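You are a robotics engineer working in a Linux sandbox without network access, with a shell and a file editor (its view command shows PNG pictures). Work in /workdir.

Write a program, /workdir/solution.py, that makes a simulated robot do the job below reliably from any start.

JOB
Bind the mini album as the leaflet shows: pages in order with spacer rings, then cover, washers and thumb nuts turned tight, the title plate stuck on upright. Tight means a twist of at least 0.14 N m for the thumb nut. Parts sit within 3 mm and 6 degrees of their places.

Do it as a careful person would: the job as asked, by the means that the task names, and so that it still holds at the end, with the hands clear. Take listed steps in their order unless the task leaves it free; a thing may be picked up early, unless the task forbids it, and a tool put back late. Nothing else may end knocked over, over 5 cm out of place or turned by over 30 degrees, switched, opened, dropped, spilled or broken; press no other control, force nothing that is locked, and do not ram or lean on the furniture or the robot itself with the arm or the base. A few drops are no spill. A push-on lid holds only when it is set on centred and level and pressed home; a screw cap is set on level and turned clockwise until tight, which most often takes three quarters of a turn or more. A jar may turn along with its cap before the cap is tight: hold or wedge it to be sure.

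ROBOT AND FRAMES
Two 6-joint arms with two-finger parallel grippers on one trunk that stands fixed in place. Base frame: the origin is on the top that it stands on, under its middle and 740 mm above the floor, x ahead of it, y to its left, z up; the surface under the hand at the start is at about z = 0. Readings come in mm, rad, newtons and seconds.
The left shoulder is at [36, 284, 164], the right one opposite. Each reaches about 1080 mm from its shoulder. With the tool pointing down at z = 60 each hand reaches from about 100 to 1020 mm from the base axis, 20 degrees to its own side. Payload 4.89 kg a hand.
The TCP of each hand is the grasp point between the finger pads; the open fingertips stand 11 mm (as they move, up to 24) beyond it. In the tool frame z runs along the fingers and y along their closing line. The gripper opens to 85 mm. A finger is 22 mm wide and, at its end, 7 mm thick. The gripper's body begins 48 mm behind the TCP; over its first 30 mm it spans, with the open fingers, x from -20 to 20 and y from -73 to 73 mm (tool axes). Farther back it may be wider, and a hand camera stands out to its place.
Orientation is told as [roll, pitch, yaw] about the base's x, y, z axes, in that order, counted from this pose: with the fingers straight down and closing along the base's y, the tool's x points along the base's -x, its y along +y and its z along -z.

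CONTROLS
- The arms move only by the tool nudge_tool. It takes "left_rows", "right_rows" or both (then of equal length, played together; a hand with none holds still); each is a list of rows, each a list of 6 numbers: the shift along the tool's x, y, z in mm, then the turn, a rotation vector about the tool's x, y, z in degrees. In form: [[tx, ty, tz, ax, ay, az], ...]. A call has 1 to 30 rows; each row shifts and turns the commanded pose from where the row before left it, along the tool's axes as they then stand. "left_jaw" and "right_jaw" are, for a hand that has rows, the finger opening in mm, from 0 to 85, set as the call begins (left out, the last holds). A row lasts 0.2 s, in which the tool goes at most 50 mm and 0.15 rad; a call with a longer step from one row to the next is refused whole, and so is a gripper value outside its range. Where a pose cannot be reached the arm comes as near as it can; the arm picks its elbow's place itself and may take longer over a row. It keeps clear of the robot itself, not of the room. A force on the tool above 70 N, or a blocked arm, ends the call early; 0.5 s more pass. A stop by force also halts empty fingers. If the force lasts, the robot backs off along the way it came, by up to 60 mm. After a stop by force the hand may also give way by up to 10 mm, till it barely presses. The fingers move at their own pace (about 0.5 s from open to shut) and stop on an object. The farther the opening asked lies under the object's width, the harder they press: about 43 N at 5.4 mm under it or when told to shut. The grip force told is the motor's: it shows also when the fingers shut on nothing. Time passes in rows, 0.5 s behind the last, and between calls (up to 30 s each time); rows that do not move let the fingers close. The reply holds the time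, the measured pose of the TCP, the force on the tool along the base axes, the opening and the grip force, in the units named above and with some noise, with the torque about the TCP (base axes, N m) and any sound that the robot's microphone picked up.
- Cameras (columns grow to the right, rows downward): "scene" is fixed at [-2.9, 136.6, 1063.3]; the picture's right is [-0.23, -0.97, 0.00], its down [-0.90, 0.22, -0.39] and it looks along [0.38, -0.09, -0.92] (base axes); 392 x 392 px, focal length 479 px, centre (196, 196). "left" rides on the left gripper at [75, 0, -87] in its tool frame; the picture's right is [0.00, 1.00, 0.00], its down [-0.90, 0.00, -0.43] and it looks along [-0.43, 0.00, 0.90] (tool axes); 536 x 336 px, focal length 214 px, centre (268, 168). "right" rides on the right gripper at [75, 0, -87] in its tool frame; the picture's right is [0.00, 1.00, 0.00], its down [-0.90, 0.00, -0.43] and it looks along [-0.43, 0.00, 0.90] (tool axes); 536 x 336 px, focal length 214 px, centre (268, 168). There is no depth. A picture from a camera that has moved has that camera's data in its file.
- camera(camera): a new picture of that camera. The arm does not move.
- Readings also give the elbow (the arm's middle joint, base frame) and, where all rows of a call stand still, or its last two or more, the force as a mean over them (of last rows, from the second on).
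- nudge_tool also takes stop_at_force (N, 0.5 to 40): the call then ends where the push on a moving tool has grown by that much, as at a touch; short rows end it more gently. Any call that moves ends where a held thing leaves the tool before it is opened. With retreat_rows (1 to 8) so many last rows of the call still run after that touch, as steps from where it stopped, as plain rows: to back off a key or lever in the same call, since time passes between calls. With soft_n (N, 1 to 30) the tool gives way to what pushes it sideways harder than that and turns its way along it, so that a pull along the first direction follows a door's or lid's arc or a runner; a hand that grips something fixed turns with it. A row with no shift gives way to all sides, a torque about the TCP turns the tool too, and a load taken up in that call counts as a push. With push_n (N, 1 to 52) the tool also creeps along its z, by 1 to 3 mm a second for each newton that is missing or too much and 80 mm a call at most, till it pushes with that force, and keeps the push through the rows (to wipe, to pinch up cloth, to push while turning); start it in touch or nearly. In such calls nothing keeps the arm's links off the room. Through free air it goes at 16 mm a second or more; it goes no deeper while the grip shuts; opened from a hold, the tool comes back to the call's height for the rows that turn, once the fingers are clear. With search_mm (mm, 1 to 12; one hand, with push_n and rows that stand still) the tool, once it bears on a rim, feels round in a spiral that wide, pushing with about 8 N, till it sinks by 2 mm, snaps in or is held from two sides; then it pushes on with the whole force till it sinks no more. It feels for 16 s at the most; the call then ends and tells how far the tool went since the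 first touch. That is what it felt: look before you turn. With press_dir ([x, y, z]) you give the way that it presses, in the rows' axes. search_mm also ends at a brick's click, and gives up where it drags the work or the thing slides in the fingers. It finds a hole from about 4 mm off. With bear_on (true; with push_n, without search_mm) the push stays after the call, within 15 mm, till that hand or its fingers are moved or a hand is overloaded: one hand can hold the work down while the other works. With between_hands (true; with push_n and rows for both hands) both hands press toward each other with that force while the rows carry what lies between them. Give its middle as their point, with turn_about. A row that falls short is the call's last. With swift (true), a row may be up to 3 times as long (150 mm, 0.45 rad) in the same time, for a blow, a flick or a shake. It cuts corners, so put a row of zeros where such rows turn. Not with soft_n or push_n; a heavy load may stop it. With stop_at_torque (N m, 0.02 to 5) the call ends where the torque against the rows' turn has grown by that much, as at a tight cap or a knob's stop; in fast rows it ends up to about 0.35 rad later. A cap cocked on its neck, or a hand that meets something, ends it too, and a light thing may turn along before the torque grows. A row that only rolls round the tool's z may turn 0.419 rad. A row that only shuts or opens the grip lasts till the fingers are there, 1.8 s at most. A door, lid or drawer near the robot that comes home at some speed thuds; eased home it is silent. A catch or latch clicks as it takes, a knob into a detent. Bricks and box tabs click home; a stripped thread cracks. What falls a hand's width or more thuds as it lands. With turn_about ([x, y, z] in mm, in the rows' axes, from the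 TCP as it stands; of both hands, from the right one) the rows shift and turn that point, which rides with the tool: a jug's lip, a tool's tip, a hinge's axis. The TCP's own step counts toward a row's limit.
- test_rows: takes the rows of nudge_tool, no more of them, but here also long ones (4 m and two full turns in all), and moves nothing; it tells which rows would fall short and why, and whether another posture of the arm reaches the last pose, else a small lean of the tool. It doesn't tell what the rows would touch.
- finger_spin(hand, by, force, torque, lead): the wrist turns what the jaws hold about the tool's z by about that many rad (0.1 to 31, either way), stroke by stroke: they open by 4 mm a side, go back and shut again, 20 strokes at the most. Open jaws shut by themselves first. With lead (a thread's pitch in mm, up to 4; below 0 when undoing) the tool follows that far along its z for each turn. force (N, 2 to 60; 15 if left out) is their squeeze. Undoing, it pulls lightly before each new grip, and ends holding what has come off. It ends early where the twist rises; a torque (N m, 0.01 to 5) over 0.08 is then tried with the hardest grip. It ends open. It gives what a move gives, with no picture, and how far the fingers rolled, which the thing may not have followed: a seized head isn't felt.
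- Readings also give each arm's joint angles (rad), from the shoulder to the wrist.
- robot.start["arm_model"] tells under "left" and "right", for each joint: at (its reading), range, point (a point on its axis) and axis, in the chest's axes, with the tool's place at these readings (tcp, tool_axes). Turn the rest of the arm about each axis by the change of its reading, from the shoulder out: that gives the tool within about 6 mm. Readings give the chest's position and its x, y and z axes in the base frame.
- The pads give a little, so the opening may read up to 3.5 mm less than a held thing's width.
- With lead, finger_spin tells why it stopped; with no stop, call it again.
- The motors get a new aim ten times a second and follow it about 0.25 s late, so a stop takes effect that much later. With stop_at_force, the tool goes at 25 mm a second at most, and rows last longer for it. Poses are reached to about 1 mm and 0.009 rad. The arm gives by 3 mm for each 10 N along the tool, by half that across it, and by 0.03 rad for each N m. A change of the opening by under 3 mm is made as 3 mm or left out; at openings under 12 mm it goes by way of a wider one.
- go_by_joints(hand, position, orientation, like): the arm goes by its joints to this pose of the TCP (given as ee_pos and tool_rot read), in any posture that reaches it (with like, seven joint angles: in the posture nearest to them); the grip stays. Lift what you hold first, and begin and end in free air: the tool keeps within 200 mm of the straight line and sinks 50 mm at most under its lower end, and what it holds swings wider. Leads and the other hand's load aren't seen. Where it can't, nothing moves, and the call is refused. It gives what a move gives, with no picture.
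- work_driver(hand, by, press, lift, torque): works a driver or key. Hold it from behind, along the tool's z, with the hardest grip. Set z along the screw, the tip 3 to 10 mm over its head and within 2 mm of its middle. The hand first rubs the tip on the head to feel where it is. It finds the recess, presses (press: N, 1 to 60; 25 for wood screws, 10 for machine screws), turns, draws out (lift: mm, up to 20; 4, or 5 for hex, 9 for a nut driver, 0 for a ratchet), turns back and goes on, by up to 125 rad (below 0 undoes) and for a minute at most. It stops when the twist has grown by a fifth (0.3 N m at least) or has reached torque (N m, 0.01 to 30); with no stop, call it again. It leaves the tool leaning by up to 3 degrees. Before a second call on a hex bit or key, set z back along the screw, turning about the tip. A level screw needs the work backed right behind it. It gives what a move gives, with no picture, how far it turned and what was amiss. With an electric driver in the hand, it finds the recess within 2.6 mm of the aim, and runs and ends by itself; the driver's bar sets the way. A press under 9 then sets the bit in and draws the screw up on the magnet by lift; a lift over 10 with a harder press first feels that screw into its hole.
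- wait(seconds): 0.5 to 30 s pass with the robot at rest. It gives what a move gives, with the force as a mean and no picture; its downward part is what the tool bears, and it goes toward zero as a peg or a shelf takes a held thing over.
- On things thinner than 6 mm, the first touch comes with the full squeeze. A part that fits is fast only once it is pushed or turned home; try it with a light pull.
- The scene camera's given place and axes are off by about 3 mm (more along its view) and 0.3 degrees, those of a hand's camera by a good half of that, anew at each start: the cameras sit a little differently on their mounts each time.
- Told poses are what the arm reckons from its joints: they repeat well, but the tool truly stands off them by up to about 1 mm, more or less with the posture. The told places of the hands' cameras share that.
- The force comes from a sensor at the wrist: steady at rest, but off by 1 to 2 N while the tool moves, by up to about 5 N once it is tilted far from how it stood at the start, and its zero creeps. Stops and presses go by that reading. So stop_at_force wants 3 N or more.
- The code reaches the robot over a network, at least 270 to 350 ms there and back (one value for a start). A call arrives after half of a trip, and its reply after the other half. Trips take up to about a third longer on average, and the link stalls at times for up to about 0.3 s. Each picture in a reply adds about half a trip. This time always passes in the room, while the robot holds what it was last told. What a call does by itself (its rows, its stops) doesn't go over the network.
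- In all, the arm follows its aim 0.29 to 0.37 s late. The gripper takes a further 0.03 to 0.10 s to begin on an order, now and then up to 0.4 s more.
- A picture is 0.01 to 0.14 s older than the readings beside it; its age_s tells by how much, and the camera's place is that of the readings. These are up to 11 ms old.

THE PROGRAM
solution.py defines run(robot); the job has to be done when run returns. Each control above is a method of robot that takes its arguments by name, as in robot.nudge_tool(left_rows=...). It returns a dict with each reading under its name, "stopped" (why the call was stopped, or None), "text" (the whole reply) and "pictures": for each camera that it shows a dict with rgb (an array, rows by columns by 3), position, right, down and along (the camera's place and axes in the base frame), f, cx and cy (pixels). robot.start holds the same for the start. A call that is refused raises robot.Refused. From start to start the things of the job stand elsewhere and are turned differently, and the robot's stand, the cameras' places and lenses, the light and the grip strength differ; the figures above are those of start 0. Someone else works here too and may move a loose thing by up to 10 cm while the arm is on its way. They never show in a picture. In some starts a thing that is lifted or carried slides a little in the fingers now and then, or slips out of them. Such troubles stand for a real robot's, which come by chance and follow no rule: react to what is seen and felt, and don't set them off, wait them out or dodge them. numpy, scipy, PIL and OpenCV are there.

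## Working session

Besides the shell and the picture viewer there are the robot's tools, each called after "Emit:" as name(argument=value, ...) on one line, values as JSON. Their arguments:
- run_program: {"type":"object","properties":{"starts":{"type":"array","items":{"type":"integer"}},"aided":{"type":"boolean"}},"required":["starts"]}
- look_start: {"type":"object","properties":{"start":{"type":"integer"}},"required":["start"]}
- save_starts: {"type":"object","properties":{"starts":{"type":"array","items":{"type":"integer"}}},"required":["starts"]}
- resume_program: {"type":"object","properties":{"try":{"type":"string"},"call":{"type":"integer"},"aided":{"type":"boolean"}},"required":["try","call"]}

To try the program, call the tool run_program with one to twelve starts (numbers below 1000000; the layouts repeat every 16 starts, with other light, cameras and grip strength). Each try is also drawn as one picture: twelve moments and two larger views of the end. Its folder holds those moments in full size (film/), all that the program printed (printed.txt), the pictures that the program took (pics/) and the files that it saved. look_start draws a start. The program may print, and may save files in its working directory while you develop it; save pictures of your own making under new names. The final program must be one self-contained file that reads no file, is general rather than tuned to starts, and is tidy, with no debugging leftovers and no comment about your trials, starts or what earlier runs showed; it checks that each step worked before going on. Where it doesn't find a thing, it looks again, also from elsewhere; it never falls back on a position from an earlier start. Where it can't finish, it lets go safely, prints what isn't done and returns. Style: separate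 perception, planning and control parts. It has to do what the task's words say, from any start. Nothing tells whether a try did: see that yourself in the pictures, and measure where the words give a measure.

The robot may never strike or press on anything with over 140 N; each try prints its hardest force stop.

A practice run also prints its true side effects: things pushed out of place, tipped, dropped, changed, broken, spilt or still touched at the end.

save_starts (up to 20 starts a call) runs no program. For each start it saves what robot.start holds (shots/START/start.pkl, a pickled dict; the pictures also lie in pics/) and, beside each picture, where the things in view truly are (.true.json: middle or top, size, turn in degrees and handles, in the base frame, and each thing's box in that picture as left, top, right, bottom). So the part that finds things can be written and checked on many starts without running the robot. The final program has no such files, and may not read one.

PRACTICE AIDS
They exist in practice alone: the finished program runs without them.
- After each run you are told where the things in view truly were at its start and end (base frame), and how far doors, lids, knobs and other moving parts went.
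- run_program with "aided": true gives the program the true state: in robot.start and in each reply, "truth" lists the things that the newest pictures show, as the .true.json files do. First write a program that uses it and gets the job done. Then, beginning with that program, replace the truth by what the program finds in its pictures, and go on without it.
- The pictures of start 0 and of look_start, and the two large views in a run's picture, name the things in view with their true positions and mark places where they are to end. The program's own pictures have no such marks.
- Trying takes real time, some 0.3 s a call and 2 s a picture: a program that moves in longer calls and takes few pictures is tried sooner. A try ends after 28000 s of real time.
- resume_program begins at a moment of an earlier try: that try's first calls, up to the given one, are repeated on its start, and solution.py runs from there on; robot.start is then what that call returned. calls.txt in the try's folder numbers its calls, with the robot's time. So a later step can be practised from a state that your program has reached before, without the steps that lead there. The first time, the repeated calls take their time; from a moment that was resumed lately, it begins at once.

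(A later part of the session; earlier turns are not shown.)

```bash
cd /workdir && cat src/f_job.py
```

```text
# ======================================================================================
# The job
# ======================================================================================

ATTEMPTS = 9


class Unfinished(Exception):
    """The job can't be taken any further."""


def insist(action, *arguments):
    """Do something, and once more if a mishap cuts it short."""
    try:
        action(*arguments)
    except Mishap as mishap:
        print(f"Trying again, as {mishap}")
        action(*arguments)


class Job:
    """Works through the leaflet with one arm at a time, while the other waits out of the way."""

    def __init__(self, robot):
        self.arm, self.other = Arm(robot, "left"), Arm(robot, "right")
        self.other_swing = 0
        self.sheet, *self.to_do = leaflet_steps()       # the uppermost flat part, and what is to come
        self.nuts = [step for step in self.to_do if step.kind is NUT]
        self.layout = self.album = self.grasp = None
        self.is_offered = False                         # whether the part at hand has been brought to its seat

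    def run(self):
        insist(self.find_workplace)
        while self.to_do:
            step = self.to_do[0]
            self.bind(step)
            self.layout.bound.append(Sighting(step.kind, self.album @ step.seat))
            if step is self.nuts[-1]:
                insist(self.check_nuts)
            print(f"bound: {self.to_do.pop(0)}")

    # -- the two arms

    def route_to(self, goal):
        return self.layout.route(self.arm.aim, goal, self.grasp.travel_height if self.grasp else TRAVEL_HEIGHT)

    def travel(self, goal, jaw=None):
        self.arm.move(*self.route_to(goal), jaw=jaw)

    def can_reach(self, *path):
        has_room = not self.layout or all(self.layout.has_room_for_arm(self.arm.side, pose) for pose in path)
        return has_room and self.arm.can_reach(*path)

    def swing_other(self, swing):
        if swing != self.other_swing:
            self.travel(self.layout.home)
            self.other.move(park_pose(self.other.side, swing))
            self.other_swing = swing

    def use_arm(self, side):
        if side != self.arm.side:
            self.swing_other(0)
            self.travel(self.layout.home)
            self.arm.move(park_pose(self.arm.side))
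            self.arm, self.other = self.other, self.arm
            self.arm.move(self.layout.home + (40, 0, 80))
            if not self.arm.calibration.done:
                calibrate(self.look_from(survey_poses(self.layout.board, ALBUM_ORBIT)))
            self.measure_album()

    # -- looking

    def look_from(self, poses):
        """Pictures from those of some poses high over the work that the arm can reach."""
        views = []
        for pose in poses:
            way_back = [self.layout.home] if self.layout else []
            for path in ([pose], way_back + [pose])[:1 + len(way_back)]:
                if self.can_reach(*path, *way_back):
                    self.arm.move(*path, jaw=85)
                    views.append(self.arm.look())
                    break
        return views

    def find_workplace(self):
        self.other.rise(400)
        self.other.move(park_pose(self.other.side))
        self.arm.rise(320)
        views, board = [], None
        for pose in OVERVIEWS:
            if board is None:
                views += self.look_from([pose])
                board = find_board(views)
        if board is None:
            raise Unfinished("the board with the back cover isn't to be seen")
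        views += self.look_from(survey_poses(board, SURVEY))
        if not calibrate(views):
            views += self.look_from(survey_poses(board, SECOND_SURVEY))
            calibrate(views)
        self.layout = Layout(refine_board(board, views))
        self.album = self.layout.bound[0].pose @ self.sheet.seat.inv()
        self.take_stock(views, self.layout.board.p, 450)
        self.layout.note_pedestals()
        self.arm.move(self.layout.home)
        self.measure_album()

    def missing_kinds(self):
        """Kinds of which fewer parts are known than are still to be bound."""
        return [kind for kind in LOOSE_KINDS
                if sum(p.kind is kind for p in self.layout.loose) < sum(s.kind is kind for s in self.to_do)]

    def take_stock(self, views, middle, half):
        """Add the missing parts that some views show around a point to the layout."""
        layout = self.layout
        for strays in (False, True):
            found = Search(views, layout.board, middle, half, layout.bound + layout.loose).run(self.missing_kinds(), strays)
            for part in sorted(found, key=lambda p: -p.score - 0.2 * (surface_height(layout.board, p.middle) > 0)):
                if part.kind in self.missing_kinds() and (not strays or layout.is_plausible(part)):
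                    layout.loose.append(part)

    def search(self, poses, middle, half):
        self.swing_other(0)
        self.travel(self.layout.home)
        views = self.look_from(poses)
        self.arm.move(self.layout.home)
        self.take_stock(views, middle, half)

    def search_near(self, place):
        self.search(search_poses(self.layout, place), place, 180)

    def search_everywhere(self, views):
        self.use_arm("left")
        self.search(survey_poses(self.layout.board, views), self.layout.board.p, 480)

    def look_for(self, kind):
        """The loose parts of a kind: first those that lie on other things, then the surest and nearest."""
        for views in (None, SURVEY, SECOND_SURVEY):
            if views:
                self.search_everywhere(views)
            parts = [p for p in self.layout.loose if p.kind is kind]
            if parts:
                return sorted(parts, key=lambda p: (not self.layout.is_in_the_way(p), not p.is_level, p.score < 0.7,
                                                    apart(p.middle, self.album.p)))
        raise Unfinished(f"no loose {kind.name} is to be seen")

    def view_album(self):
        views = []
        for pose in sorted(album_poses(self.album, self.sheet.seat.p[2]), key=lambda p: apart(p.p, self.arm.aim.p)):
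            self.travel(pose, jaw=70)
            views.append(self.arm.look())
        return views

    def fit_seated(self, step, views):
        """A part's sighting at its seat, or None if it isn't seen there."""
        seat = self.album.at_height(0) @ step.seat
        part = fit(step.kind, seat, views, (2, 2, 1, 0, 0, 2 * (not step.kind.is_round)), skip="hole")
        is_there = (is_sure(part, 0.5) and np.linalg.norm(part.pose.p - seat.p) < 2.5
                    and abs(wrap(part.pose.yaw - seat.yaw)) < 4)
        return part if is_there else None

    def measure_album(self, views=None):
        """Measure where the posts stand from the uppermost flat part."""
        views, guess = views or self.view_album(), self.album.at_height(0) @ self.sheet.seat
        fits = [fit(self.sheet.kind, guess, views, (5, 5, 1, 0, 0, 3), spans, skip="hole") for spans in ((4, 3, 2, 2), (9, 6, 4, 2))]
        sheet = max(fits, key=lambda s: s.score)
        if is_sure(sheet, 0.55):
            self.album = sheet.pose @ self.sheet.seat.inv()

    def is_bound(self, step):
        views = self.view_album()
        if step.kind.is_round or step.kind is PLATE:
            self.measure_album(views)
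        part = self.fit_seated(step, views)
        if not part:
            views = self.look_from([look_pose(self.album(step.seat.p), 190, yaw) for yaw in (-50, 50)])
            part = self.fit_seated(step, views)
        if part and not step.kind.is_round and step.kind is not PLATE:
            self.sheet = step
        self.measure_album(views)
        return bool(part) and (step.kind is not PLATE or (fills_frame(part.pose, views) and is_upright(part.pose, views)))

    # -- fetching

    def reachable_grasp(self, grasps, step):
        """The first grasp that the working arm can look at, reach and bring to the album, with its look poses."""
        for grasp in grasps:
            over_album = (self.album @ step.seat @ grasp.hold.inv()).at_height(TRAVEL_HEIGHT)
            goal = over_album if grasp.suits_album else self.layout.home
            for is_cramped in (False, True):
                far, near = grasp.look_poses(is_cramped)
                if crowding(far, grasp.opening, self.layout.fixtures) < 3 + 10 * is_cramped and self.can_reach(
                        *self.route_to(far), near, grasp.pose, *self.layout.route(grasp.pose, goal, grasp.travel_height)):
                    return grasp, is_cramped
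        return None

    def choose_grasp(self, step):
        """Choose a part, an arm and a grasp, and bring that arm into play."""
        parts = self.look_for(step.kind)
        plans = functools.lru_cache(functools.partial(plan_grasps, self.layout))
        turns = [(side, swing) for side in ("left", "right") for swing in (0, 45)]
        for side, swing in turns:
            self.use_arm(side)
            self.swing_other(swing)
            for part in parts:
                choice = self.reachable_grasp(plans(part), step)
                if choice:
                    return choice
        self.layout.loose.remove(parts[0])
        raise Mishap("neither hand can get at it")

    def look_closely(self, grasp, is_cramped):
        """Measure a part anew from two poses on the way down to it.

        One that fits the first picture alone has been moved in between, unless a search finds it
        in the same place: then it is only hidden from nearby.
        """
        first_seen, views = grasp.part, []
        for n, (spans, least) in enumerate((((7, 5, 3, 2), 0.6), ((4, 3, 2, 2), 0.74))):
            pose = grasp.look_poses(is_cramped)[n]
            above = pose.at_height(max(pose.p[2], TRAVEL_HEIGHT - 15))
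            self.arm.move(*([above, pose] if n else self.route_to(pose)), jaw=grasp.opening)
            views.append(self.arm.look())
            part = fit_again(grasp.part, views, spans)
            if is_sure(part, least if grasp.is_square else 0.45) and apart(part.middle, first_seen.middle) < 6:
                grasp.part = part
            elif not (n and grasp.part.score > 0.8 and self.layout.doubts(first_seen)):
                self.layout.doubted.append(first_seen.middle)
                self.search_near(first_seen.middle)
                raise Mishap("it isn't where it was seen")

    def fetch(self, step):
        """Look closely at a part, pick it up and keep the grasp."""
        grasp, is_cramped = self.choose_grasp(step)
        self.layout.loose.remove(grasp.part)
        self.look_closely(grasp, is_cramped)
        if not grasp.part.is_level:
            grasp = next((g for g in plan_grasps(self.layout, grasp.part)
                          if abs(g.yaw - grasp.yaw) < 30 and (g.lean, g.width) == (grasp.lean, grasp.width)), grasp)
        self.grasp = grasp
        take(self.arm, grasp)
        unhooking = plan_unhooking(grasp, self.album)
        if unhooking:
            self.arm.move(*unhooking, step=3.0)

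    def set_down(self):
        """Lay the held part down."""
        grasp, kind = self.grasp, self.grasp.part.kind
        for pose in plan_set_downs(self.layout, grasp):
            above = pose + (0, 0, 20)
            if self.can_reach(*self.route_to(above), pose):
                self.travel(above)
                self.arm.lower(pose.p[2] - (0.5 if kind is PLATE else 3), step=0.8)
                self.arm.move(self.arm.aim + (0, 0, 0.5))
                let_go(self.arm, grasp.width)
                return
        raise Unfinished(f"there is no place to set down the {kind.name}")

    def is_holding(self):
        """Whether the part is still in the fingers; the opening doesn't tell for the lightly gripped plate."""
        if not self.grasp or not is_gripping(self.arm, self.grasp.width):
            return False
        return (self.grasp.part.kind is not PLATE or self.arm.grip_force(3) > 0.6
                or fit_in_hand(PLATE, self.grasp.hold, self.arm.look()).score > 0.65)

    def recover(self, step):
        """Get the hand free after a mishap; tells whether the part could be settled on its seat, or else finds it."""
        was_taken = bool(self.grasp)
        self.arm.set_jaw(None)
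        if self.is_holding():
            self.set_down()
            self.is_offered = False
        elif was_taken:
            let_go(self.arm, self.grasp.width)
        self.grasp, last_place = None, self.arm.aim.p
        if self.is_offered and self.settles(step):
            return True
        if was_taken or self.is_offered:
            self.search_near(last_place)
            if step.kind in self.missing_kinds():
                if not self.is_offered and apart(last_place, self.album(step.seat.p)) < 30 and self.settles(step):
                    return True
                self.search_everywhere(SURVEY)
        self.measure_album()
        self.is_offered = False
        return False

    # -- binding

    def checked_hold(self):
        """Where the part sits in the fingers by a new picture."""
        kind, hold = self.grasp.part.kind, self.grasp.hold
        part = fit_in_hand(kind, hold, self.arm.look())
        if not self.is_holding() or part.score < 0.4 or np.linalg.norm(part.pose.p - hold.p) > 1.8:
            raise Mishap("it has shifted in the fingers")
        return part.pose

    def put_on(self, step):
        """Carry the held part to the album and let it go on its seat."""
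        arm, kind, seat = self.arm, step.kind, self.album @ step.seat
        self.travel((seat @ self.grasp.hold.inv()).at_height(TRAVEL_HEIGHT))
        seated = seat @ self.checked_hold().inv()
        rise = seated.p[2] - step.seat.p[2]
        self.is_offered = True
        if kind is PLATE:
            arm.move(seated + (0, 0, 4))
            arm.lower(seated.p[2] - 0.7)
        else:
            arm.move(seated.at_height(STUD_TOP + rise + 2.5))
            ledges = [STUD_TOP + rise, SHAFT_TOP + rise]
            if kind is NUT:
                slide_on(arm, kind, ledges[:1], THREAD_START + rise)
            else:       # under a washer the fingertips reach the cover first, and it drops the rest of the way
                slide_on(arm, kind, ledges, seated.p[2] - kind.grip_tips * (kind is WASHER))
        check_grip(arm, kind)
        self.grasp = None
        if kind is NUT:
            self.screw_down(step)
        let_go(arm, kind.grip_width)
        if kind is PLATE:
            self.stick_on(step)

    def nut_pose(self, step):
        return tool(self.album(step.seat.p + (0, 0, NUT.grip_tips + tip_length(NUT.grip_width))), self.album.yaw)

    def screw_down(self, step):
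        pose = self.nut_pose(step)
        for _ in range(7):
            if self.arm.spin(THREAD_PITCH, pose + (0, 0, 2.5)) and tighten(self.arm, pose):
                return
        raise Unfinished(f"the {step} doesn't turn tight")

    def check_nuts(self):
        """Try both nuts again, since drawing one tight can slacken the other."""
        for step in self.nuts:
            self.travel(self.nut_pose(step), jaw=NUT.grip_width + JAW_ROOM)
            if not tighten(self.arm, self.nut_pose(step)):
                self.screw_down(step)

    def stick_on(self, step):
        self.arm.set_jaw(0)
        insist(press_on, self.arm, self.album(step.seat.p + (0, 0, PLATE.size[2])), self.album.yaw)

    def settle(self, step):
        """Finish the work on a part that was let go at its seat, in case it is there."""
        if step.kind is PLATE:
            self.travel(self.arm.aim.at_height(TRAVEL_HEIGHT))
            self.stick_on(step)
        elif step.kind is NUT:
            self.travel(self.nut_pose(step) + (0, 0, 4), jaw=NUT.grip_width + JAW_ROOM)
            self.arm.set_jaw(NUT.grip_width - 8)
            if is_gripping(self.arm, NUT.grip_width):
                self.screw_down(step)
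            let_go(self.arm, NUT.grip_width)
        else:
            for y in (step.seat.p[1],) if step.kind.is_round else (POST_Y, -POST_Y):
                pose = tool(self.album((0, y, step.seat.p[2] + step.kind.rise + tip_length(ASTRIDE))), self.album.yaw)
                self.travel(pose.at_height(TRAVEL_HEIGHT), jaw=ASTRIDE)
                rub_down(self.arm, pose)

    def settles(self, step):
        with contextlib.suppress(Mishap):
            self.settle(step)
        return self.is_bound(step)

    def bind(self, step):
        """Bring a part to its seat and see that it is there, mending mishaps on the way."""
        self.is_offered = False
        for attempt in range(ATTEMPTS):
            try:
                if attempt and self.recover(step):
                    return
                self.fetch(step)
                if not self.grasp.suits_album:
                    raise Mishap("it has to be laid down and taken anew")
                self.put_on(step)
                if self.is_bound(step):
                    return
                raise Mishap("it isn't seen on its seat")
            except Mishap as mishap:
                print(f"{step}: {mishap}")
        raise Unfinished(f"the {step} couldn't be bound")

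    def withdraw(self):
        """Let go of whatever is held and take the hand clear of the work."""
        if self.layout:
            if self.is_holding():
                self.set_down()
            self.travel(self.layout.home + (0, 0, 100), jaw=60)


def run(robot):
    job = Job(robot)
    for stage in (job.run, job.withdraw):
        try:
            stage()
        except (Unfinished, Mishap, robot.Refused) as reason:
            print(f"Stopped: {reason}")
    print("Not done: " + "; ".join(map(str, job.to_do)) if job.to_do else "The album is bound.")
```

```bash
cd /workdir && cat src/c_perception.py
```

```text
# ======================================================================================
# Perception: views and the camera's mount
# ======================================================================================

COLOURS = {"wood": (0.25, 0.40), "orange": (0.72, 0.94), "green": (-0.14, 0.85), "yellow": (0.21, 0.99),
           "purple": (0.44, -0.52), "dark": (0.18, 0.04), "cream": (0.11, 0.25)}     # log(R/G), log(G/B)


@dataclass
class Calibration:
    """How a hand camera's told pose relates to the arm's readings and to where it truly sits."""
    shift: np.ndarray = field(default_factory=lambda: np.zeros(3))
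    mount: Pose = field(default_factory=Pose)
    done: bool = False


class View:
    """One picture of a hand camera, with the geometry to measure in it."""

    def __init__(self, picture, tcp, jaw, calibration):
        self.rgb = np.ascontiguousarray(picture["rgb"], np.uint8)
        self.tone = self.rgb.astype(np.float32)
        self.f = picture["f"]
        self.centre = np.array([picture["cx"], picture["cy"]]) - 0.5
        self.told = Pose(picture["position"], np.column_stack([picture[k] for k in ("right", "down", "along")]))
        self.tcp, self.jaw, self.calibration = np.array(tcp, float), jaw, calibration

    @property
    def camera(self):
        return self.told @ self.calibration.mount + self.calibration.shift

    @property
    def tool(self):
        return self.told @ CAMERA_ON_TOOL.inv() + self.calibration.shift

    def project(self, points):
        local = self.camera.inv()(points)
        return self.centre + self.f * local[..., :2] / np.maximum(local[..., 2:], 1e-3)

    def rays(self, pixels):
        """Unit directions through pixels, in the camera's own axes."""
        return unit(np.column_stack([(pixels - self.centre) / self.f, np.ones(len(pixels))]))

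    def free(self):
        """Mask of the pixels that the hand itself doesn't cover."""
        mask = np.full(self.rgb.shape[:2], 255, np.uint8)
        for side in (-1, 1):
            rims = [[(x, side * y, z) for x in (-half, half) for y in (inner, outer)]
                    for z, half, inner, outer in finger_sections(self.jaw)]
            for a, b in zip(rims, rims[1:]):
                corners = np.clip(self.project(self.tool(a + b)), -4000, 4000)
                cv2.fillConvexPoly(mask, cv2.convexHull(np.int32(corners.round())), 0)
        mask[PALM_ROW:] = 0
        return cv2.erode(mask, np.ones((3, 3), np.uint8), borderValue=0)

    def shows(self, point):
        column, row = self.project(point).round().astype(int)
        return 0 <= row < self.free.shape[0] and 0 <= column < self.free.shape[1] and self.free[row, column] > 0

    def on_plane(self, pixels, z):
        """Where the rays through pixels meet a level plane."""
        camera = self.camera
        rays = self.rays(np.asarray(pixels, float)) @ camera.R.T
        return camera.p + rays * ((z - camera.p[2]) / np.minimum(rays[:, 2], -1e-3))[:, None]

    def colours(self):
        """Number of the nearest entry of COLOURS for each pixel."""
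        red, green, blue = np.moveaxis(np.log(cv2.GaussianBlur(self.tone, None, 0.8) + 12), 2, 0)
        gaps = np.array([(red - green - a) ** 2 + (green - blue - b) ** 2 for a, b in COLOURS.values()])
        is_dim = green < np.median(green[self.free > 0]) - 0.1
        gaps[list(COLOURS).index("dark")] += ~is_dim
        gaps[list(COLOURS).index("cream")] += is_dim
        return gaps.argmin(0)

    def sample(self, image, pixels, how=cv2.INTER_LINEAR):
        return cv2.remap(image, np.float32(pixels), None, how)


def match_views(views):
    """Feature matches between all pairs of views, as (view numbers, rays) for either end."""
    sift = cv2.SIFT_create(contrastThreshold=0.015, enable_precise_upscale=True)
    found = []
    for view in views:
        grey = cv2.cvtColor(view.rgb, cv2.COLOR_RGB2GRAY)
        grey = np.uint8(np.clip(grey * (120.0 / max(np.median(grey), 20)), 0, 255))
        keys, looks = sift.detectAndCompute(grey, cv2.erode(view.free, np.ones((11, 11), np.uint8)))
        found.append((view.rays(np.array([k.pt for k in keys]).reshape(-1, 2)), looks))
    matches = []
    for i, j in itertools.combinations(range(len(views)), 2):
        (rays_i, looks_i), (rays_j, looks_j) = found[i], found[j]
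        if min(len(rays_i), len(rays_j)) > 5:
            matches += [(i, j, *rays_i[a.queryIdx], *rays_j[a.trainIdx])
                        for a, b in cv2.BFMatcher().knnMatch(looks_i, looks_j, k=2) if a.distance < 0.7 * b.distance]
    matches = np.array(matches).reshape(-1, 8)
    return (matches[:, 0].astype(int), matches[:, 2:5]), (matches[:, 1].astype(int), matches[:, 5:8])


def crossing(o1, d1, o2, d2):
    """For pairs of rays: their gap, the sine of their angle, and how far along each they pass one another."""
    normal = np.cross(d1, d2)
    sine = np.linalg.norm(normal, axis=1) + 1e-9
    range1, range2 = [(np.cross(o2 - o1, d) * normal).sum(1) / sine ** 2 for d in (d2, d1)]
    return ((o2 - o1) * normal).sum(1) / sine, sine, range1, range2


def calibrate(views):
    """Find the camera's mount that makes matched rays meet; tells whether that worked."""
    ends = match_views(views)
    places, axes = np.array([v.told.p for v in views]), np.array([v.told.R for v in views])

    def misses(x, keep):
        (o1, d1), (o2, d2) = [(places[n[keep]] + axes[n[keep]] @ x[:3],
                               np.einsum("nij,nj->ni", axes[n[keep]], rays[keep] @ spin(x[3:]).T)) for n, rays in ends]
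        gap, sine, range1, range2 = crossing(o1, d1, o2, d2)
        pixels = gap / (np.hypot(range1, range2) + 1) * views[0].f
        return pixels, sine, np.minimum(range1, range2), o1[:, 2] + d1[:, 2] * range1

    x = np.zeros(6)
    for limit in (5.0, 1.0):
        pixels, sine, distance, height = misses(x, slice(None))
        keep = (abs(pixels) < limit) & (sine > 0.15) & (distance > 80) & (height > -15) & (height < 280)
        if keep.sum() < 150:
            return False
        x = least_squares(lambda y: np.r_[misses(y, keep)[0], y[:3] / 12, y[3:] / 0.02], x,
                          loss="cauchy", f_scale=limit / 5, x_scale=[1, 1, 1, 0.004, 0.004, 0.004]).x
    calibration = views[0].calibration
    calibration.shift = calibration.shift + np.mean([v.tcp - v.tool.p for v in views], axis=0)
    calibration.mount, calibration.done = Pose(x[:3], spin(x[3:])), True
    return True


# ======================================================================================
# Perception: fitting a part's edges to pictures
# ======================================================================================

FAINT_EDGE = 0.025      # relative change per pixel below which an edge counts as grain


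@dataclass(eq=False)
class Sighting:
    """A part's measured pose, and the share of each edge group that the pictures bear out."""
    kind: Kind
    pose: Pose
    shares: dict = field(default_factory=dict)
    seen: float = 0.0           # how much of the part lay in view, summed over the pictures

    @property
    def middle(self):
        return self.pose((0, 0, self.kind.size[2] / 2))

    @property
    def is_level(self):
        return self.pose.tilt < 1

    @property
    def heights(self):
        """Heights of its lowest and its highest point."""
        reach = abs(self.pose.R[2]) * self.kind.size / 2
        reach = reach[2] + (math.hypot(*reach[:2]) if self.kind.is_round else reach[:2].sum())
        return self.middle[2] - reach, self.middle[2] + reach

    def top_at(self, point):
        """Height of its upper face at a point over it."""
        x, y, _ = self.pose.inv()(point)
        tops = [c for middle, a, b, c in self.kind.boxes if abs(x - middle) < a / 2 + 2 and abs(y) < b / 2 + 2]
        return self.pose((x, y, max(tops)))[2] if tops else self.heights[1]

    @property
    def holes(self):
        """Where a page's or the cover's holes are."""
        return [self.pose((-self.kind.seat_x, y, self.kind.rise / 2)) for y in (-POST_Y, POST_Y) if self.kind in SHEETS]

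    @property
    def score(self):
        return float(np.mean(list(self.shares.values()))) if self.shares else 0.0


def measure_edges(view, kind, pose, span, skip):
    """Search across each of a part's edge samples for the picture's edge.

    Returns for the samples in view: their groups, the offsets (px), the edge strengths and how
    each offset changes with a small shift and turn of the part in its own axes.
    """
    placed = view.camera.inv() @ pose
    edges = kind.edges_seen_from(placed.inv().p)
    local = placed(edges["point"])
    depth = np.maximum(local[:, 2:], 1.0)
    pixels = view.centre + view.f * local[:, :2] / depth
    slopes = view.f / depth[:, None] * (placed.R.T[None, :, :2] - placed.R[2][None, :, None] * (local / depth)[:, None, :2])
    along = unit(np.einsum("ni,nij->nj", edges["tangent"], slopes))
    across = along[:, ::-1] * [1, -1]
    across *= np.sign(np.einsum("ni,nij,nj->n", edges["normal"], slopes, across))[:, None]

    steps = np.arange(-math.ceil(2 * span) - 2, math.ceil(2 * span) + 3) / 2
    line = pixels[:, None] + steps[:, None] * across[:, None]
    free = view.sample(view.free, line, cv2.INTER_NEAREST) > 0
    inside = free[:, abs(steps) <= 1.5].all(1) & (edges["group"] != skip)
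    left, middle, right = (view.sample(view.tone, line + s * along[:, None], cv2.INTER_CUBIC) for s in (-0.8, 0, 0.8))
    profile = (left + middle + right) / 3
    fall = profile[:, :-2] - profile[:, 2:]
    change, sideways = np.linalg.norm(fall, axis=2), np.linalg.norm(left - right, axis=2)[:, 1:-1] / 1.6
    strength = change / (np.linalg.norm(profile.mean(1), axis=1)[:, None] + 30)
    strength *= (edges["contrast"][:, None] * fall.sum(2) >= 0) & free[:, 1:-1]

    before, here, after = strength[:, :-2], strength[:, 1:-1], strength[:, 2:]
    merit = here * (here >= before) * (here > after) / (1 + (steps[2:-2] / span) ** 2)
    pick = np.arange(len(edges)), merit.argmax(1)
    bend = np.maximum(2 * here[pick] - before[pick] - after[pick], 1e-6)
    offsets = steps[2:-2][pick[1]] + np.clip((after[pick] - before[pick]) / bend, -1, 1) / 4
    is_edge = (merit[pick] > 0) & (sideways < 0.7 * change)[:, 1:-1][pick]
    pull = np.einsum("nij,nj->ni", slopes, across)
    jacobian = np.hstack([pull, np.cross(edges["point"], pull)])
    return edges["group"][inside], offsets[inside], (here[pick] * is_edge)[inside], jacobian[inside]


def fit(kind, guess, views, slack, spans=(4, 3, 2, 2), skip=""):
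    """Refine a part's pose; slack says how far it may be off along and about its own axes."""
    stiffness = 1 / np.maximum(np.r_[slack[:3], np.radians(slack[3:])], 1e-5) ** 2
    pose = guess
    if not views:
        return Sighting(kind, guess)
    for span in (*spans, 2.5):
        groups, offsets, strengths, jacobian = map(
            np.concatenate, zip(*[measure_edges(view, kind, pose, span, skip) for view in views]))
        if len(groups) < 8:
            return Sighting(kind, guess)
        moved = guess.inv() @ pose
        moved = np.r_[moved.p, spin_vector(moved.R)]
        trust = np.clip(strengths / (3 * FAINT_EDGE), 0, 1) ** 2
        step = np.zeros(6)
        for scale in (span, span / 2, span / 3, span / 4):
            weights = trust / (1 + ((offsets - jacobian @ step) / scale) ** 2) ** 2
            step = np.linalg.solve((jacobian.T * weights) @ jacobian + np.diag(stiffness),
                                   (jacobian.T * weights) @ offsets - stiffness * moved)
        pose = pose @ Pose(step[:3], spin(step[3:]))
    tolerance = 0.8 + kind.waviness * np.linalg.norm(jacobian[:, :3], axis=1)
    agrees = (abs(offsets - jacobian @ step) < tolerance) & (strengths > FAINT_EDGE)
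    shares = {str(g): float(agrees[groups == g].mean()) for g in set(groups) if (groups == g).sum() >= 6}
    return Sighting(kind, pose, shares, len(groups) / sum(map(len, kind.edges)))


# ======================================================================================
# Perception: finding things
# ======================================================================================

def is_coloured(view, names):
    return np.float32(np.isin(view.colours, [list(COLOURS).index(name) for name in names.split()]) & (view.free > 0))


def closed(mask, width):
    return cv2.morphologyEx(mask, cv2.MORPH_CLOSE, np.ones((width, width), np.uint8))


def blobs(view, mask, size, top, leeway):
    """Places and headings of the patches in a mask that have about a size at a height."""
    for contour in cv2.findContours(mask, cv2.RETR_LIST, cv2.CHAIN_APPROX_SIMPLE)[0]:
        if cv2.contourArea(cv2.convexHull(contour)) < 30:
            continue
        (x, y), (a, b), angle = cv2.minAreaRect(np.float32(view.on_plane(contour[:, 0], top)[:, :2]))
        if abs(min(a, b) / size[0] - 0.97) < 0.33 + leeway and abs(max(a, b) / size[1] - 0.97) < 0.23 + leeway:
            yield np.array([x, y, top]), wrap(angle + (90 if a > b else 0), 180)


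def colour_blobs(view, kind, top, leeway=0.0):
    """Places and headings of patches that have a kind's colour and size, or that look like the plate's title."""
    mask = closed(np.uint8(is_coloured(view, kind.colour)), 3 if kind in (PLATE, NUT) else 1)
    found = [(place, yaw * (not kind.is_round)) for place, yaw in blobs(view, mask, kind.size, top, leeway)]
    if kind is PLATE:
        red = view.tone[..., 0]
        strokes = (red < 0.88 * closed(red, 5)) & (cv2.erode(closed(mask, 5), np.ones((3, 3), np.uint8)) > 0)
        found += blobs(view, closed(np.uint8(strokes), 5), TITLE_SIZE, top, leeway)
    return found


def plan_view(view, image, middle, half, z, how=cv2.INTER_LINEAR):
    """An image of a view, redrawn as a level square seen from above: x by columns, y by rows, 1 mm each."""
    camera = view.camera.inv()
    lens = np.array([[view.f, 0, view.centre[0]], [0, view.f, view.centre[1]], [0, 0, 1]])
    warp = lens @ np.column_stack([camera.R[:, 0], camera.R[:, 1], camera((middle[0] - half, middle[1] - half, z))])
    return cv2.warpPerspective(image, warp, (2 * half, 2 * half), flags=how | cv2.WARP_INVERSE_MAP)


def peaks(response, floor, view, middle, half, z):
    """Places of a plan's local maxima that the view doesn't see at too flat an angle."""
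    rows, columns = np.nonzero((response > floor) & (response == cv2.dilate(response, np.ones((11, 11), np.uint8))))
    points = np.column_stack([middle[0] - half + columns, middle[1] - half + rows, np.full(len(rows), z)])
    return points[np.linalg.norm((points - view.camera.p)[:, :2], axis=1) < 1.6 * (view.camera.p[2] - z)]


def dark_holes(view, middle, half, z):
    """Places where a small dark spot lies in a wood or brass coloured face."""
    light = np.log(np.maximum(plan_view(view, view.tone[..., :2].mean(2), middle, half, z, cv2.INTER_CUBIC), 0) + 12)
    light = cv2.GaussianBlur(light, None, 0.9)
    face = plan_view(view, is_coloured(view, "wood yellow cream"), middle, half, z)
    around = [np.roll(light, (round(5.2 * math.sin(a)), round(5.2 * math.cos(a))), (0, 1))
              for a in np.arange(8) * np.pi / 4]
    return peaks((np.min(around, axis=0) - light) * (cv2.blur(face, (13, 13)) > 0.7), 0.09, view, middle, half, z)


def best_views(views, point, count=5):
    """The views that show a point from nearest by."""
    return sorted((v for v in views if v.shows(point)), key=lambda v: np.linalg.norm(v.camera.p - point))[:count]


def find_board(views):
    """The board's pose, found from the back cover that is fixed on it; None if it isn't seen."""
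    guesses = [flat(p - (0, 0, BACK.size[2]), yaw) @ BACK_ON_BOARD.inv()
               for view in views for p, yaw in colour_blobs(view, BACK, BOARD.size[2] + BACK.size[2])]
    fits = [fit(BOARD, guess, views, (10, 10, 0, 0, 0, 3), spans=(9, 6, 4, 2)) for guess in guesses]
    best = max(fits, key=lambda s: s.score * min(s.seen, 0.4), default=None)
    return best.pose if best and best.score > 0.6 and best.seen > 0.25 else None


def refine_board(board, views):
    """The board's heading from its long edges, and its place from the crisper outline of the back cover."""
    board = fit(BOARD, board, views, (10, 10, 0, 0, 0, 3)).pose
    back = fit(BACK, board @ BACK_ON_BOARD, best_views(views, board.p, 8), (3, 3, 0, 0, 0, 0))
    return back.pose @ BACK_ON_BOARD.inv()


def surface_height(board, point):
    """Height of the board or of the table under a point."""
    x, y, _ = board.inv()(point)
    return board.p[2] + BOARD.size[2] * (abs(x) < BOARD.size[0] / 2 and abs(y) < BOARD.size[1] / 2)


def behind_leaflet(board, view, point):
    """Whether the leaflet, with its drawings of the parts, is what a view shows at a point."""
    eye, far = board.inv()([view.camera.p, point])
    ahead = [(p[0] - LEAFLET_FOOT) * LEAFLET_HEIGHT - p[2] * LEAFLET_RUN for p in (eye, far)]
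    if ahead[0] >= 0 or ahead[1] <= 0:
        return False
    return abs((eye + (far - eye) * ahead[0] / (ahead[0] - ahead[1]))[1]) < LEAFLET_HALF_WIDTH + 3


def plate_bands(plate, views):
    """Mean light along a plate's length in bands that lie 0.5 mm apart, from 16 mm below its middle to 16 above."""
    grid = np.stack(np.meshgrid(np.arange(-16, 16.1, 0.5), np.arange(-21, 21.1, 0.5), [PLATE.size[2]], indexing="ij"), -1)
    return sum(view.sample(view.tone, view.project(plate(grid[:, :, 0]))).mean((1, 2)) for view in views)


def is_upright(plate, views):
    """Whether the title reads upright in the plate's frame: its tall letters leave the top band lighter."""
    light = plate_bands(plate, views)
    return light[35:40].mean() > light[25:30].mean()


def fills_frame(plate, views):
    """Whether a light label lies in the frame on the dark cover, whose edges alone look much the same."""
    light = plate_bands(plate, views)
    return light[18:47].mean() > 1.4 * light[:4].mean()


def turned_upright(part, views):
    """A part's sighting with a plate's ends told apart by its title."""
    if part.kind is PLATE and not is_upright(part.pose, views):
        part.pose = part.pose @ flat((0, 0, 0), 180)
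    return part


def headings(kind, yaw):
    """The headings to try for a part whose long edges run along a direction."""
    return [yaw] if kind.is_round or kind is PLATE else [yaw, yaw + 180]


def best_of(sightings):
    return max(sightings, key=operator.attrgetter("score"))


def fit_flat_part(kind, yaw, place, floor, views):
    """Best fit of a part that lies on the floor or on a pedestal, either way round, or else leans there."""
    slack = (6, 6, 4, 0, 0, 0 if kind.is_round else 8)
    level = best_of(fit(kind, flat((*place[:2], floor + lift), heading), views, slack, spans=(6, 4, 3, 2))
                    for lift in (PEDESTAL, 0) for heading in headings(kind, yaw))
    if 0.5 < level.score < 0.85 and len(views) > 1:
        leaning = fit_stray(kind, yaw, level.middle, views)
        if leaning.score > max(level.score + 0.08, 0.75):
            return leaning
    return turned_upright(level, views)


def turned_over(kind, pose):
    return pose @ Pose((0, 0, kind.size[2]), turn("x", 180))


def fit_lying_disc(place, floor, views):
    """Best fit of a ring or a nut that lies on one of its faces with its hole at a place."""
    pose = flat((*place[:2], floor))
    return best_of(fit(kind, guess, views, (3, 3, 3, 0, 0, 0))
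                   for kind, guess in ((RING, pose), (NUT, pose), (NUT, turned_over(NUT, pose))))


def attitudes(kind, yaw):
    """The ways to try that a part may lean."""
    if not kind.is_round:
        return [turn("z", heading) @ turn("x", along) @ turn("y", across)
                for heading in headings(kind, yaw) for along in range(-30, 31, 15) for across in range(-80, 81, 20)]
    tilts = {RING: (45, 90), NUT: (45, 90, 135, 180), WASHER: (18, 45)}[kind]
    return [np.eye(3)] + [turn("z", toward) @ turn("y", tilt) @ turn("z", -toward)
                          for tilt in tilts for toward in range(0, 360, 40 if tilt == 90 else 60)]


def fit_stray(kind, yaw, place, views):
    """Best fit of a part that may lean any way, with its middle, or a ring's hole, near a place."""
    swivel, spans = (0, (5, 3)) if kind.is_round else (8, (9, 6, 4))
    origin = Pose((0, 0, -{RING: 8, NUT: 7, PLATE: 6}.get(kind, 3)))
    fits = [fit(kind, Pose(place, R) @ origin, views, (5, 5, 5, 25, 25, swivel), spans) for R in attitudes(kind, yaw)]
    best = best_of(fit(kind, s.pose, views, (3, 3, 3, 15, 15, swivel)) for s in sorted(fits, key=lambda s: -s.score)[:4])
    if kind.tilt(best.pose) < (10 if kind.is_round else 2.5):
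        level = flat(best.middle - (0, 0, kind.size[2] / 2), best.pose.yaw)
        best = fit(kind, level, views, (3, 3, 3, 0, 0, swivel))
    elif kind.tilt(best.pose) < best.pose.tilt:
        best.pose = turned_over(kind, best.pose)
    return turned_upright(best, views)


def fit_again(part, views, spans=(4, 3, 2, 2)):
    """A part's pose measured anew near where it was seen; two views also tell which way up a lying nut is."""
    kind, lean = part.kind, 10 * (1 < part.pose.tilt < 179)
    guesses = [part.pose] + [turned_over(kind, part.pose)] * (kind is NUT and not lean and len(views) > 1)
    return best_of(fit(kind, guess, views, (4, 4, 1 + lean / 5, lean, lean, 4 * (not kind.is_round)), spans)
                   for guess in guesses)


def fit_in_hand(kind, hold, view):
    """Where a held part sits in the tool's frame, given about where it should."""
    part = fit(kind, view.tool @ hold, [view], (2, 2, 0, 0, 0, 0 if kind.is_round else 0.5), spans=(5, 3, 2, 2))
    part.pose = view.tool.inv() @ part.pose
    return part


def covers(sighting, point, margin=2.0):
    """Whether a point lies over a part's footprint."""
    x, y, _ = flat(sighting.middle, sighting.pose.yaw).inv()(point)
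    size = sighting.kind.size
    if sighting.kind.is_round:
        return math.hypot(x, y) < size[0] / 2 + margin
    return abs(x) < size[0] / 2 + margin and abs(y) < size[1] / 2 + margin


def is_sure(sighting, least=0.6):
    return sighting.score > least and sighting.seen > 0.6 and min(sighting.shares.values()) > least - 0.2


def clusters(points, reach=5.0):
    """Middles and sizes of the groups that points form, the largest first."""
    groups = []
    for near in sorted(np.linalg.norm(points[:, None] - points, axis=2) < reach, key=lambda row: -row.sum()):
        middle = points[near].mean(0)
        if all(np.linalg.norm(middle - other) > reach for other, _ in groups):
            groups.append((middle, near.sum()))
    return groups


class Search:
    """A search for loose parts in some views of a square around a point, apart from the known things."""

    def __init__(self, views, board, middle, half, known):
        self.views, self.board, self.middle, self.half = views, board, middle, half
        self.known, self.found = list(known), []
        self.top = board.p[2] + BOARD.size[2]

    def witnesses(self, point):
        return best_views([v for v in self.views if not behind_leaflet(self.board, v, point)], point)

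    def is_new(self, point, may_lie_on_top=False):
        return max(abs(point[:2] - self.middle[:2])) < self.half and not any(
            covers(s, point) and not (may_lie_on_top and point[2] > s.top_at(point) + 0.5) for s in self.known + self.found)

    def accept(self, sightings, least, may_lie_on_top=False):
        for sighting in sorted(sightings, key=lambda s: -s.score):
            if is_sure(sighting, least) and self.is_new(sighting.middle, may_lie_on_top):
                self.found.append(sighting)

    def fits(self, fit_part, places):
        return [fit_part(p, surface_height(self.board, p), self.witnesses(p))
                for p in places if self.is_new(p) and self.witnesses(p)]

    def marks(self, kind, z, leeway=0.0):
        """Eyes, spots on a level plane and headings of what looks like a kind's colour, or a ring's hole."""
        for view in self.views:
            spots = (colour_blobs(view, kind, z, leeway) if kind.colour else
                     [(spot, 0.0) for spot in dark_holes(view, self.middle, self.half + 20, z)])
            yield from ((view.camera.p, spot, yaw) for spot, yaw in spots
                        if not behind_leaflet(self.board, view, spot - (0, 0, z)))

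    def find_flat_parts(self, kind):
        for _, spot, yaw in self.marks(kind, self.top + PEDESTAL / 2 + kind.rise):
            self.accept(self.fits(functools.partial(fit_flat_part, kind, yaw), [spot]), 0.55)

    def find_lying_discs(self):
        holes = [eye + (spot - eye) * (surface_height(self.board, spot) + 9 - eye[2]) / (spot - eye)[2]
                 for eye, spot, _ in self.marks(RING, self.top + 5) if self.is_new(spot)]
        places = [place for place, votes in clusters(np.reshape(holes, (-1, 3)))[:80] if len(self.witnesses(place)) <= 3 * votes]
        self.accept(self.fits(fit_lying_disc, places), 0.6)

    def is_explained(self, eye, spot):
        """Whether a line of sight meets the middle or a hole of a known part."""
        marks = np.array([mark for s in self.known + self.found for mark in (s.pose((0, 0, s.kind.size[2])), *s.holes)])
        return np.linalg.norm(np.cross(marks - eye, unit(spot - eye)), axis=1).min() < 4.5

    def find_strays(self, kind):
        """Parts that lean, stand on their rim or lie on other things, from where the rays to their marks meet."""
        marks = [mark for like in ([NUT, RING] if kind is NUT else [kind])
                 for mark in self.marks(like, self.top + 10, leeway=0.35) if not self.is_explained(*mark[:2])]
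        eyes, spots = np.reshape([mark[:2] for mark in marks], (-1, 2, 3)).transpose(1, 0, 2)
        rays, (i, j) = unit(spots - eyes), np.triu_indices(len(marks), 1)
        gap, sine, along, _ = crossing(eyes[i], rays[i], eyes[j], rays[j])
        points, reach = eyes[i] + rays[i] * along[:, None], 5.0 if kind.is_round else 12.0
        points = points[(abs(gap) < 0.4 * reach) & (sine > 0.15) & (points[:, 2] > 0) & (points[:, 2] < STUD_TOP + 25)]
        groups = sorted(clusters(points, reach), key=lambda group: group[0][2] / 8 - group[1])
        places = [p for p, _ in groups if self.is_new(p, True) and len(self.witnesses(p)) > 1][:40 if kind.is_round else 8]
        fits = [fit_stray(kind, min(marks, key=lambda m: apart(m[1], p))[2], p, self.witnesses(p)) for p in places]
        self.accept([s for s in fits if s.heights[0] > surface_height(self.board, s.middle) - 6],
                    0.78 if kind is PLATE else 0.6, True)

    def run(self, kinds, strays):
        """The parts of some kinds that lie as they were laid out, or else the strays."""
        for kind in kinds:
            if strays:
                self.find_strays(kind)
            elif not isinstance(kind, Cylinder):
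                self.find_flat_parts(kind)
        if not strays and (RING in kinds or NUT in kinds):
            self.find_lying_discs()
        return self.found
```

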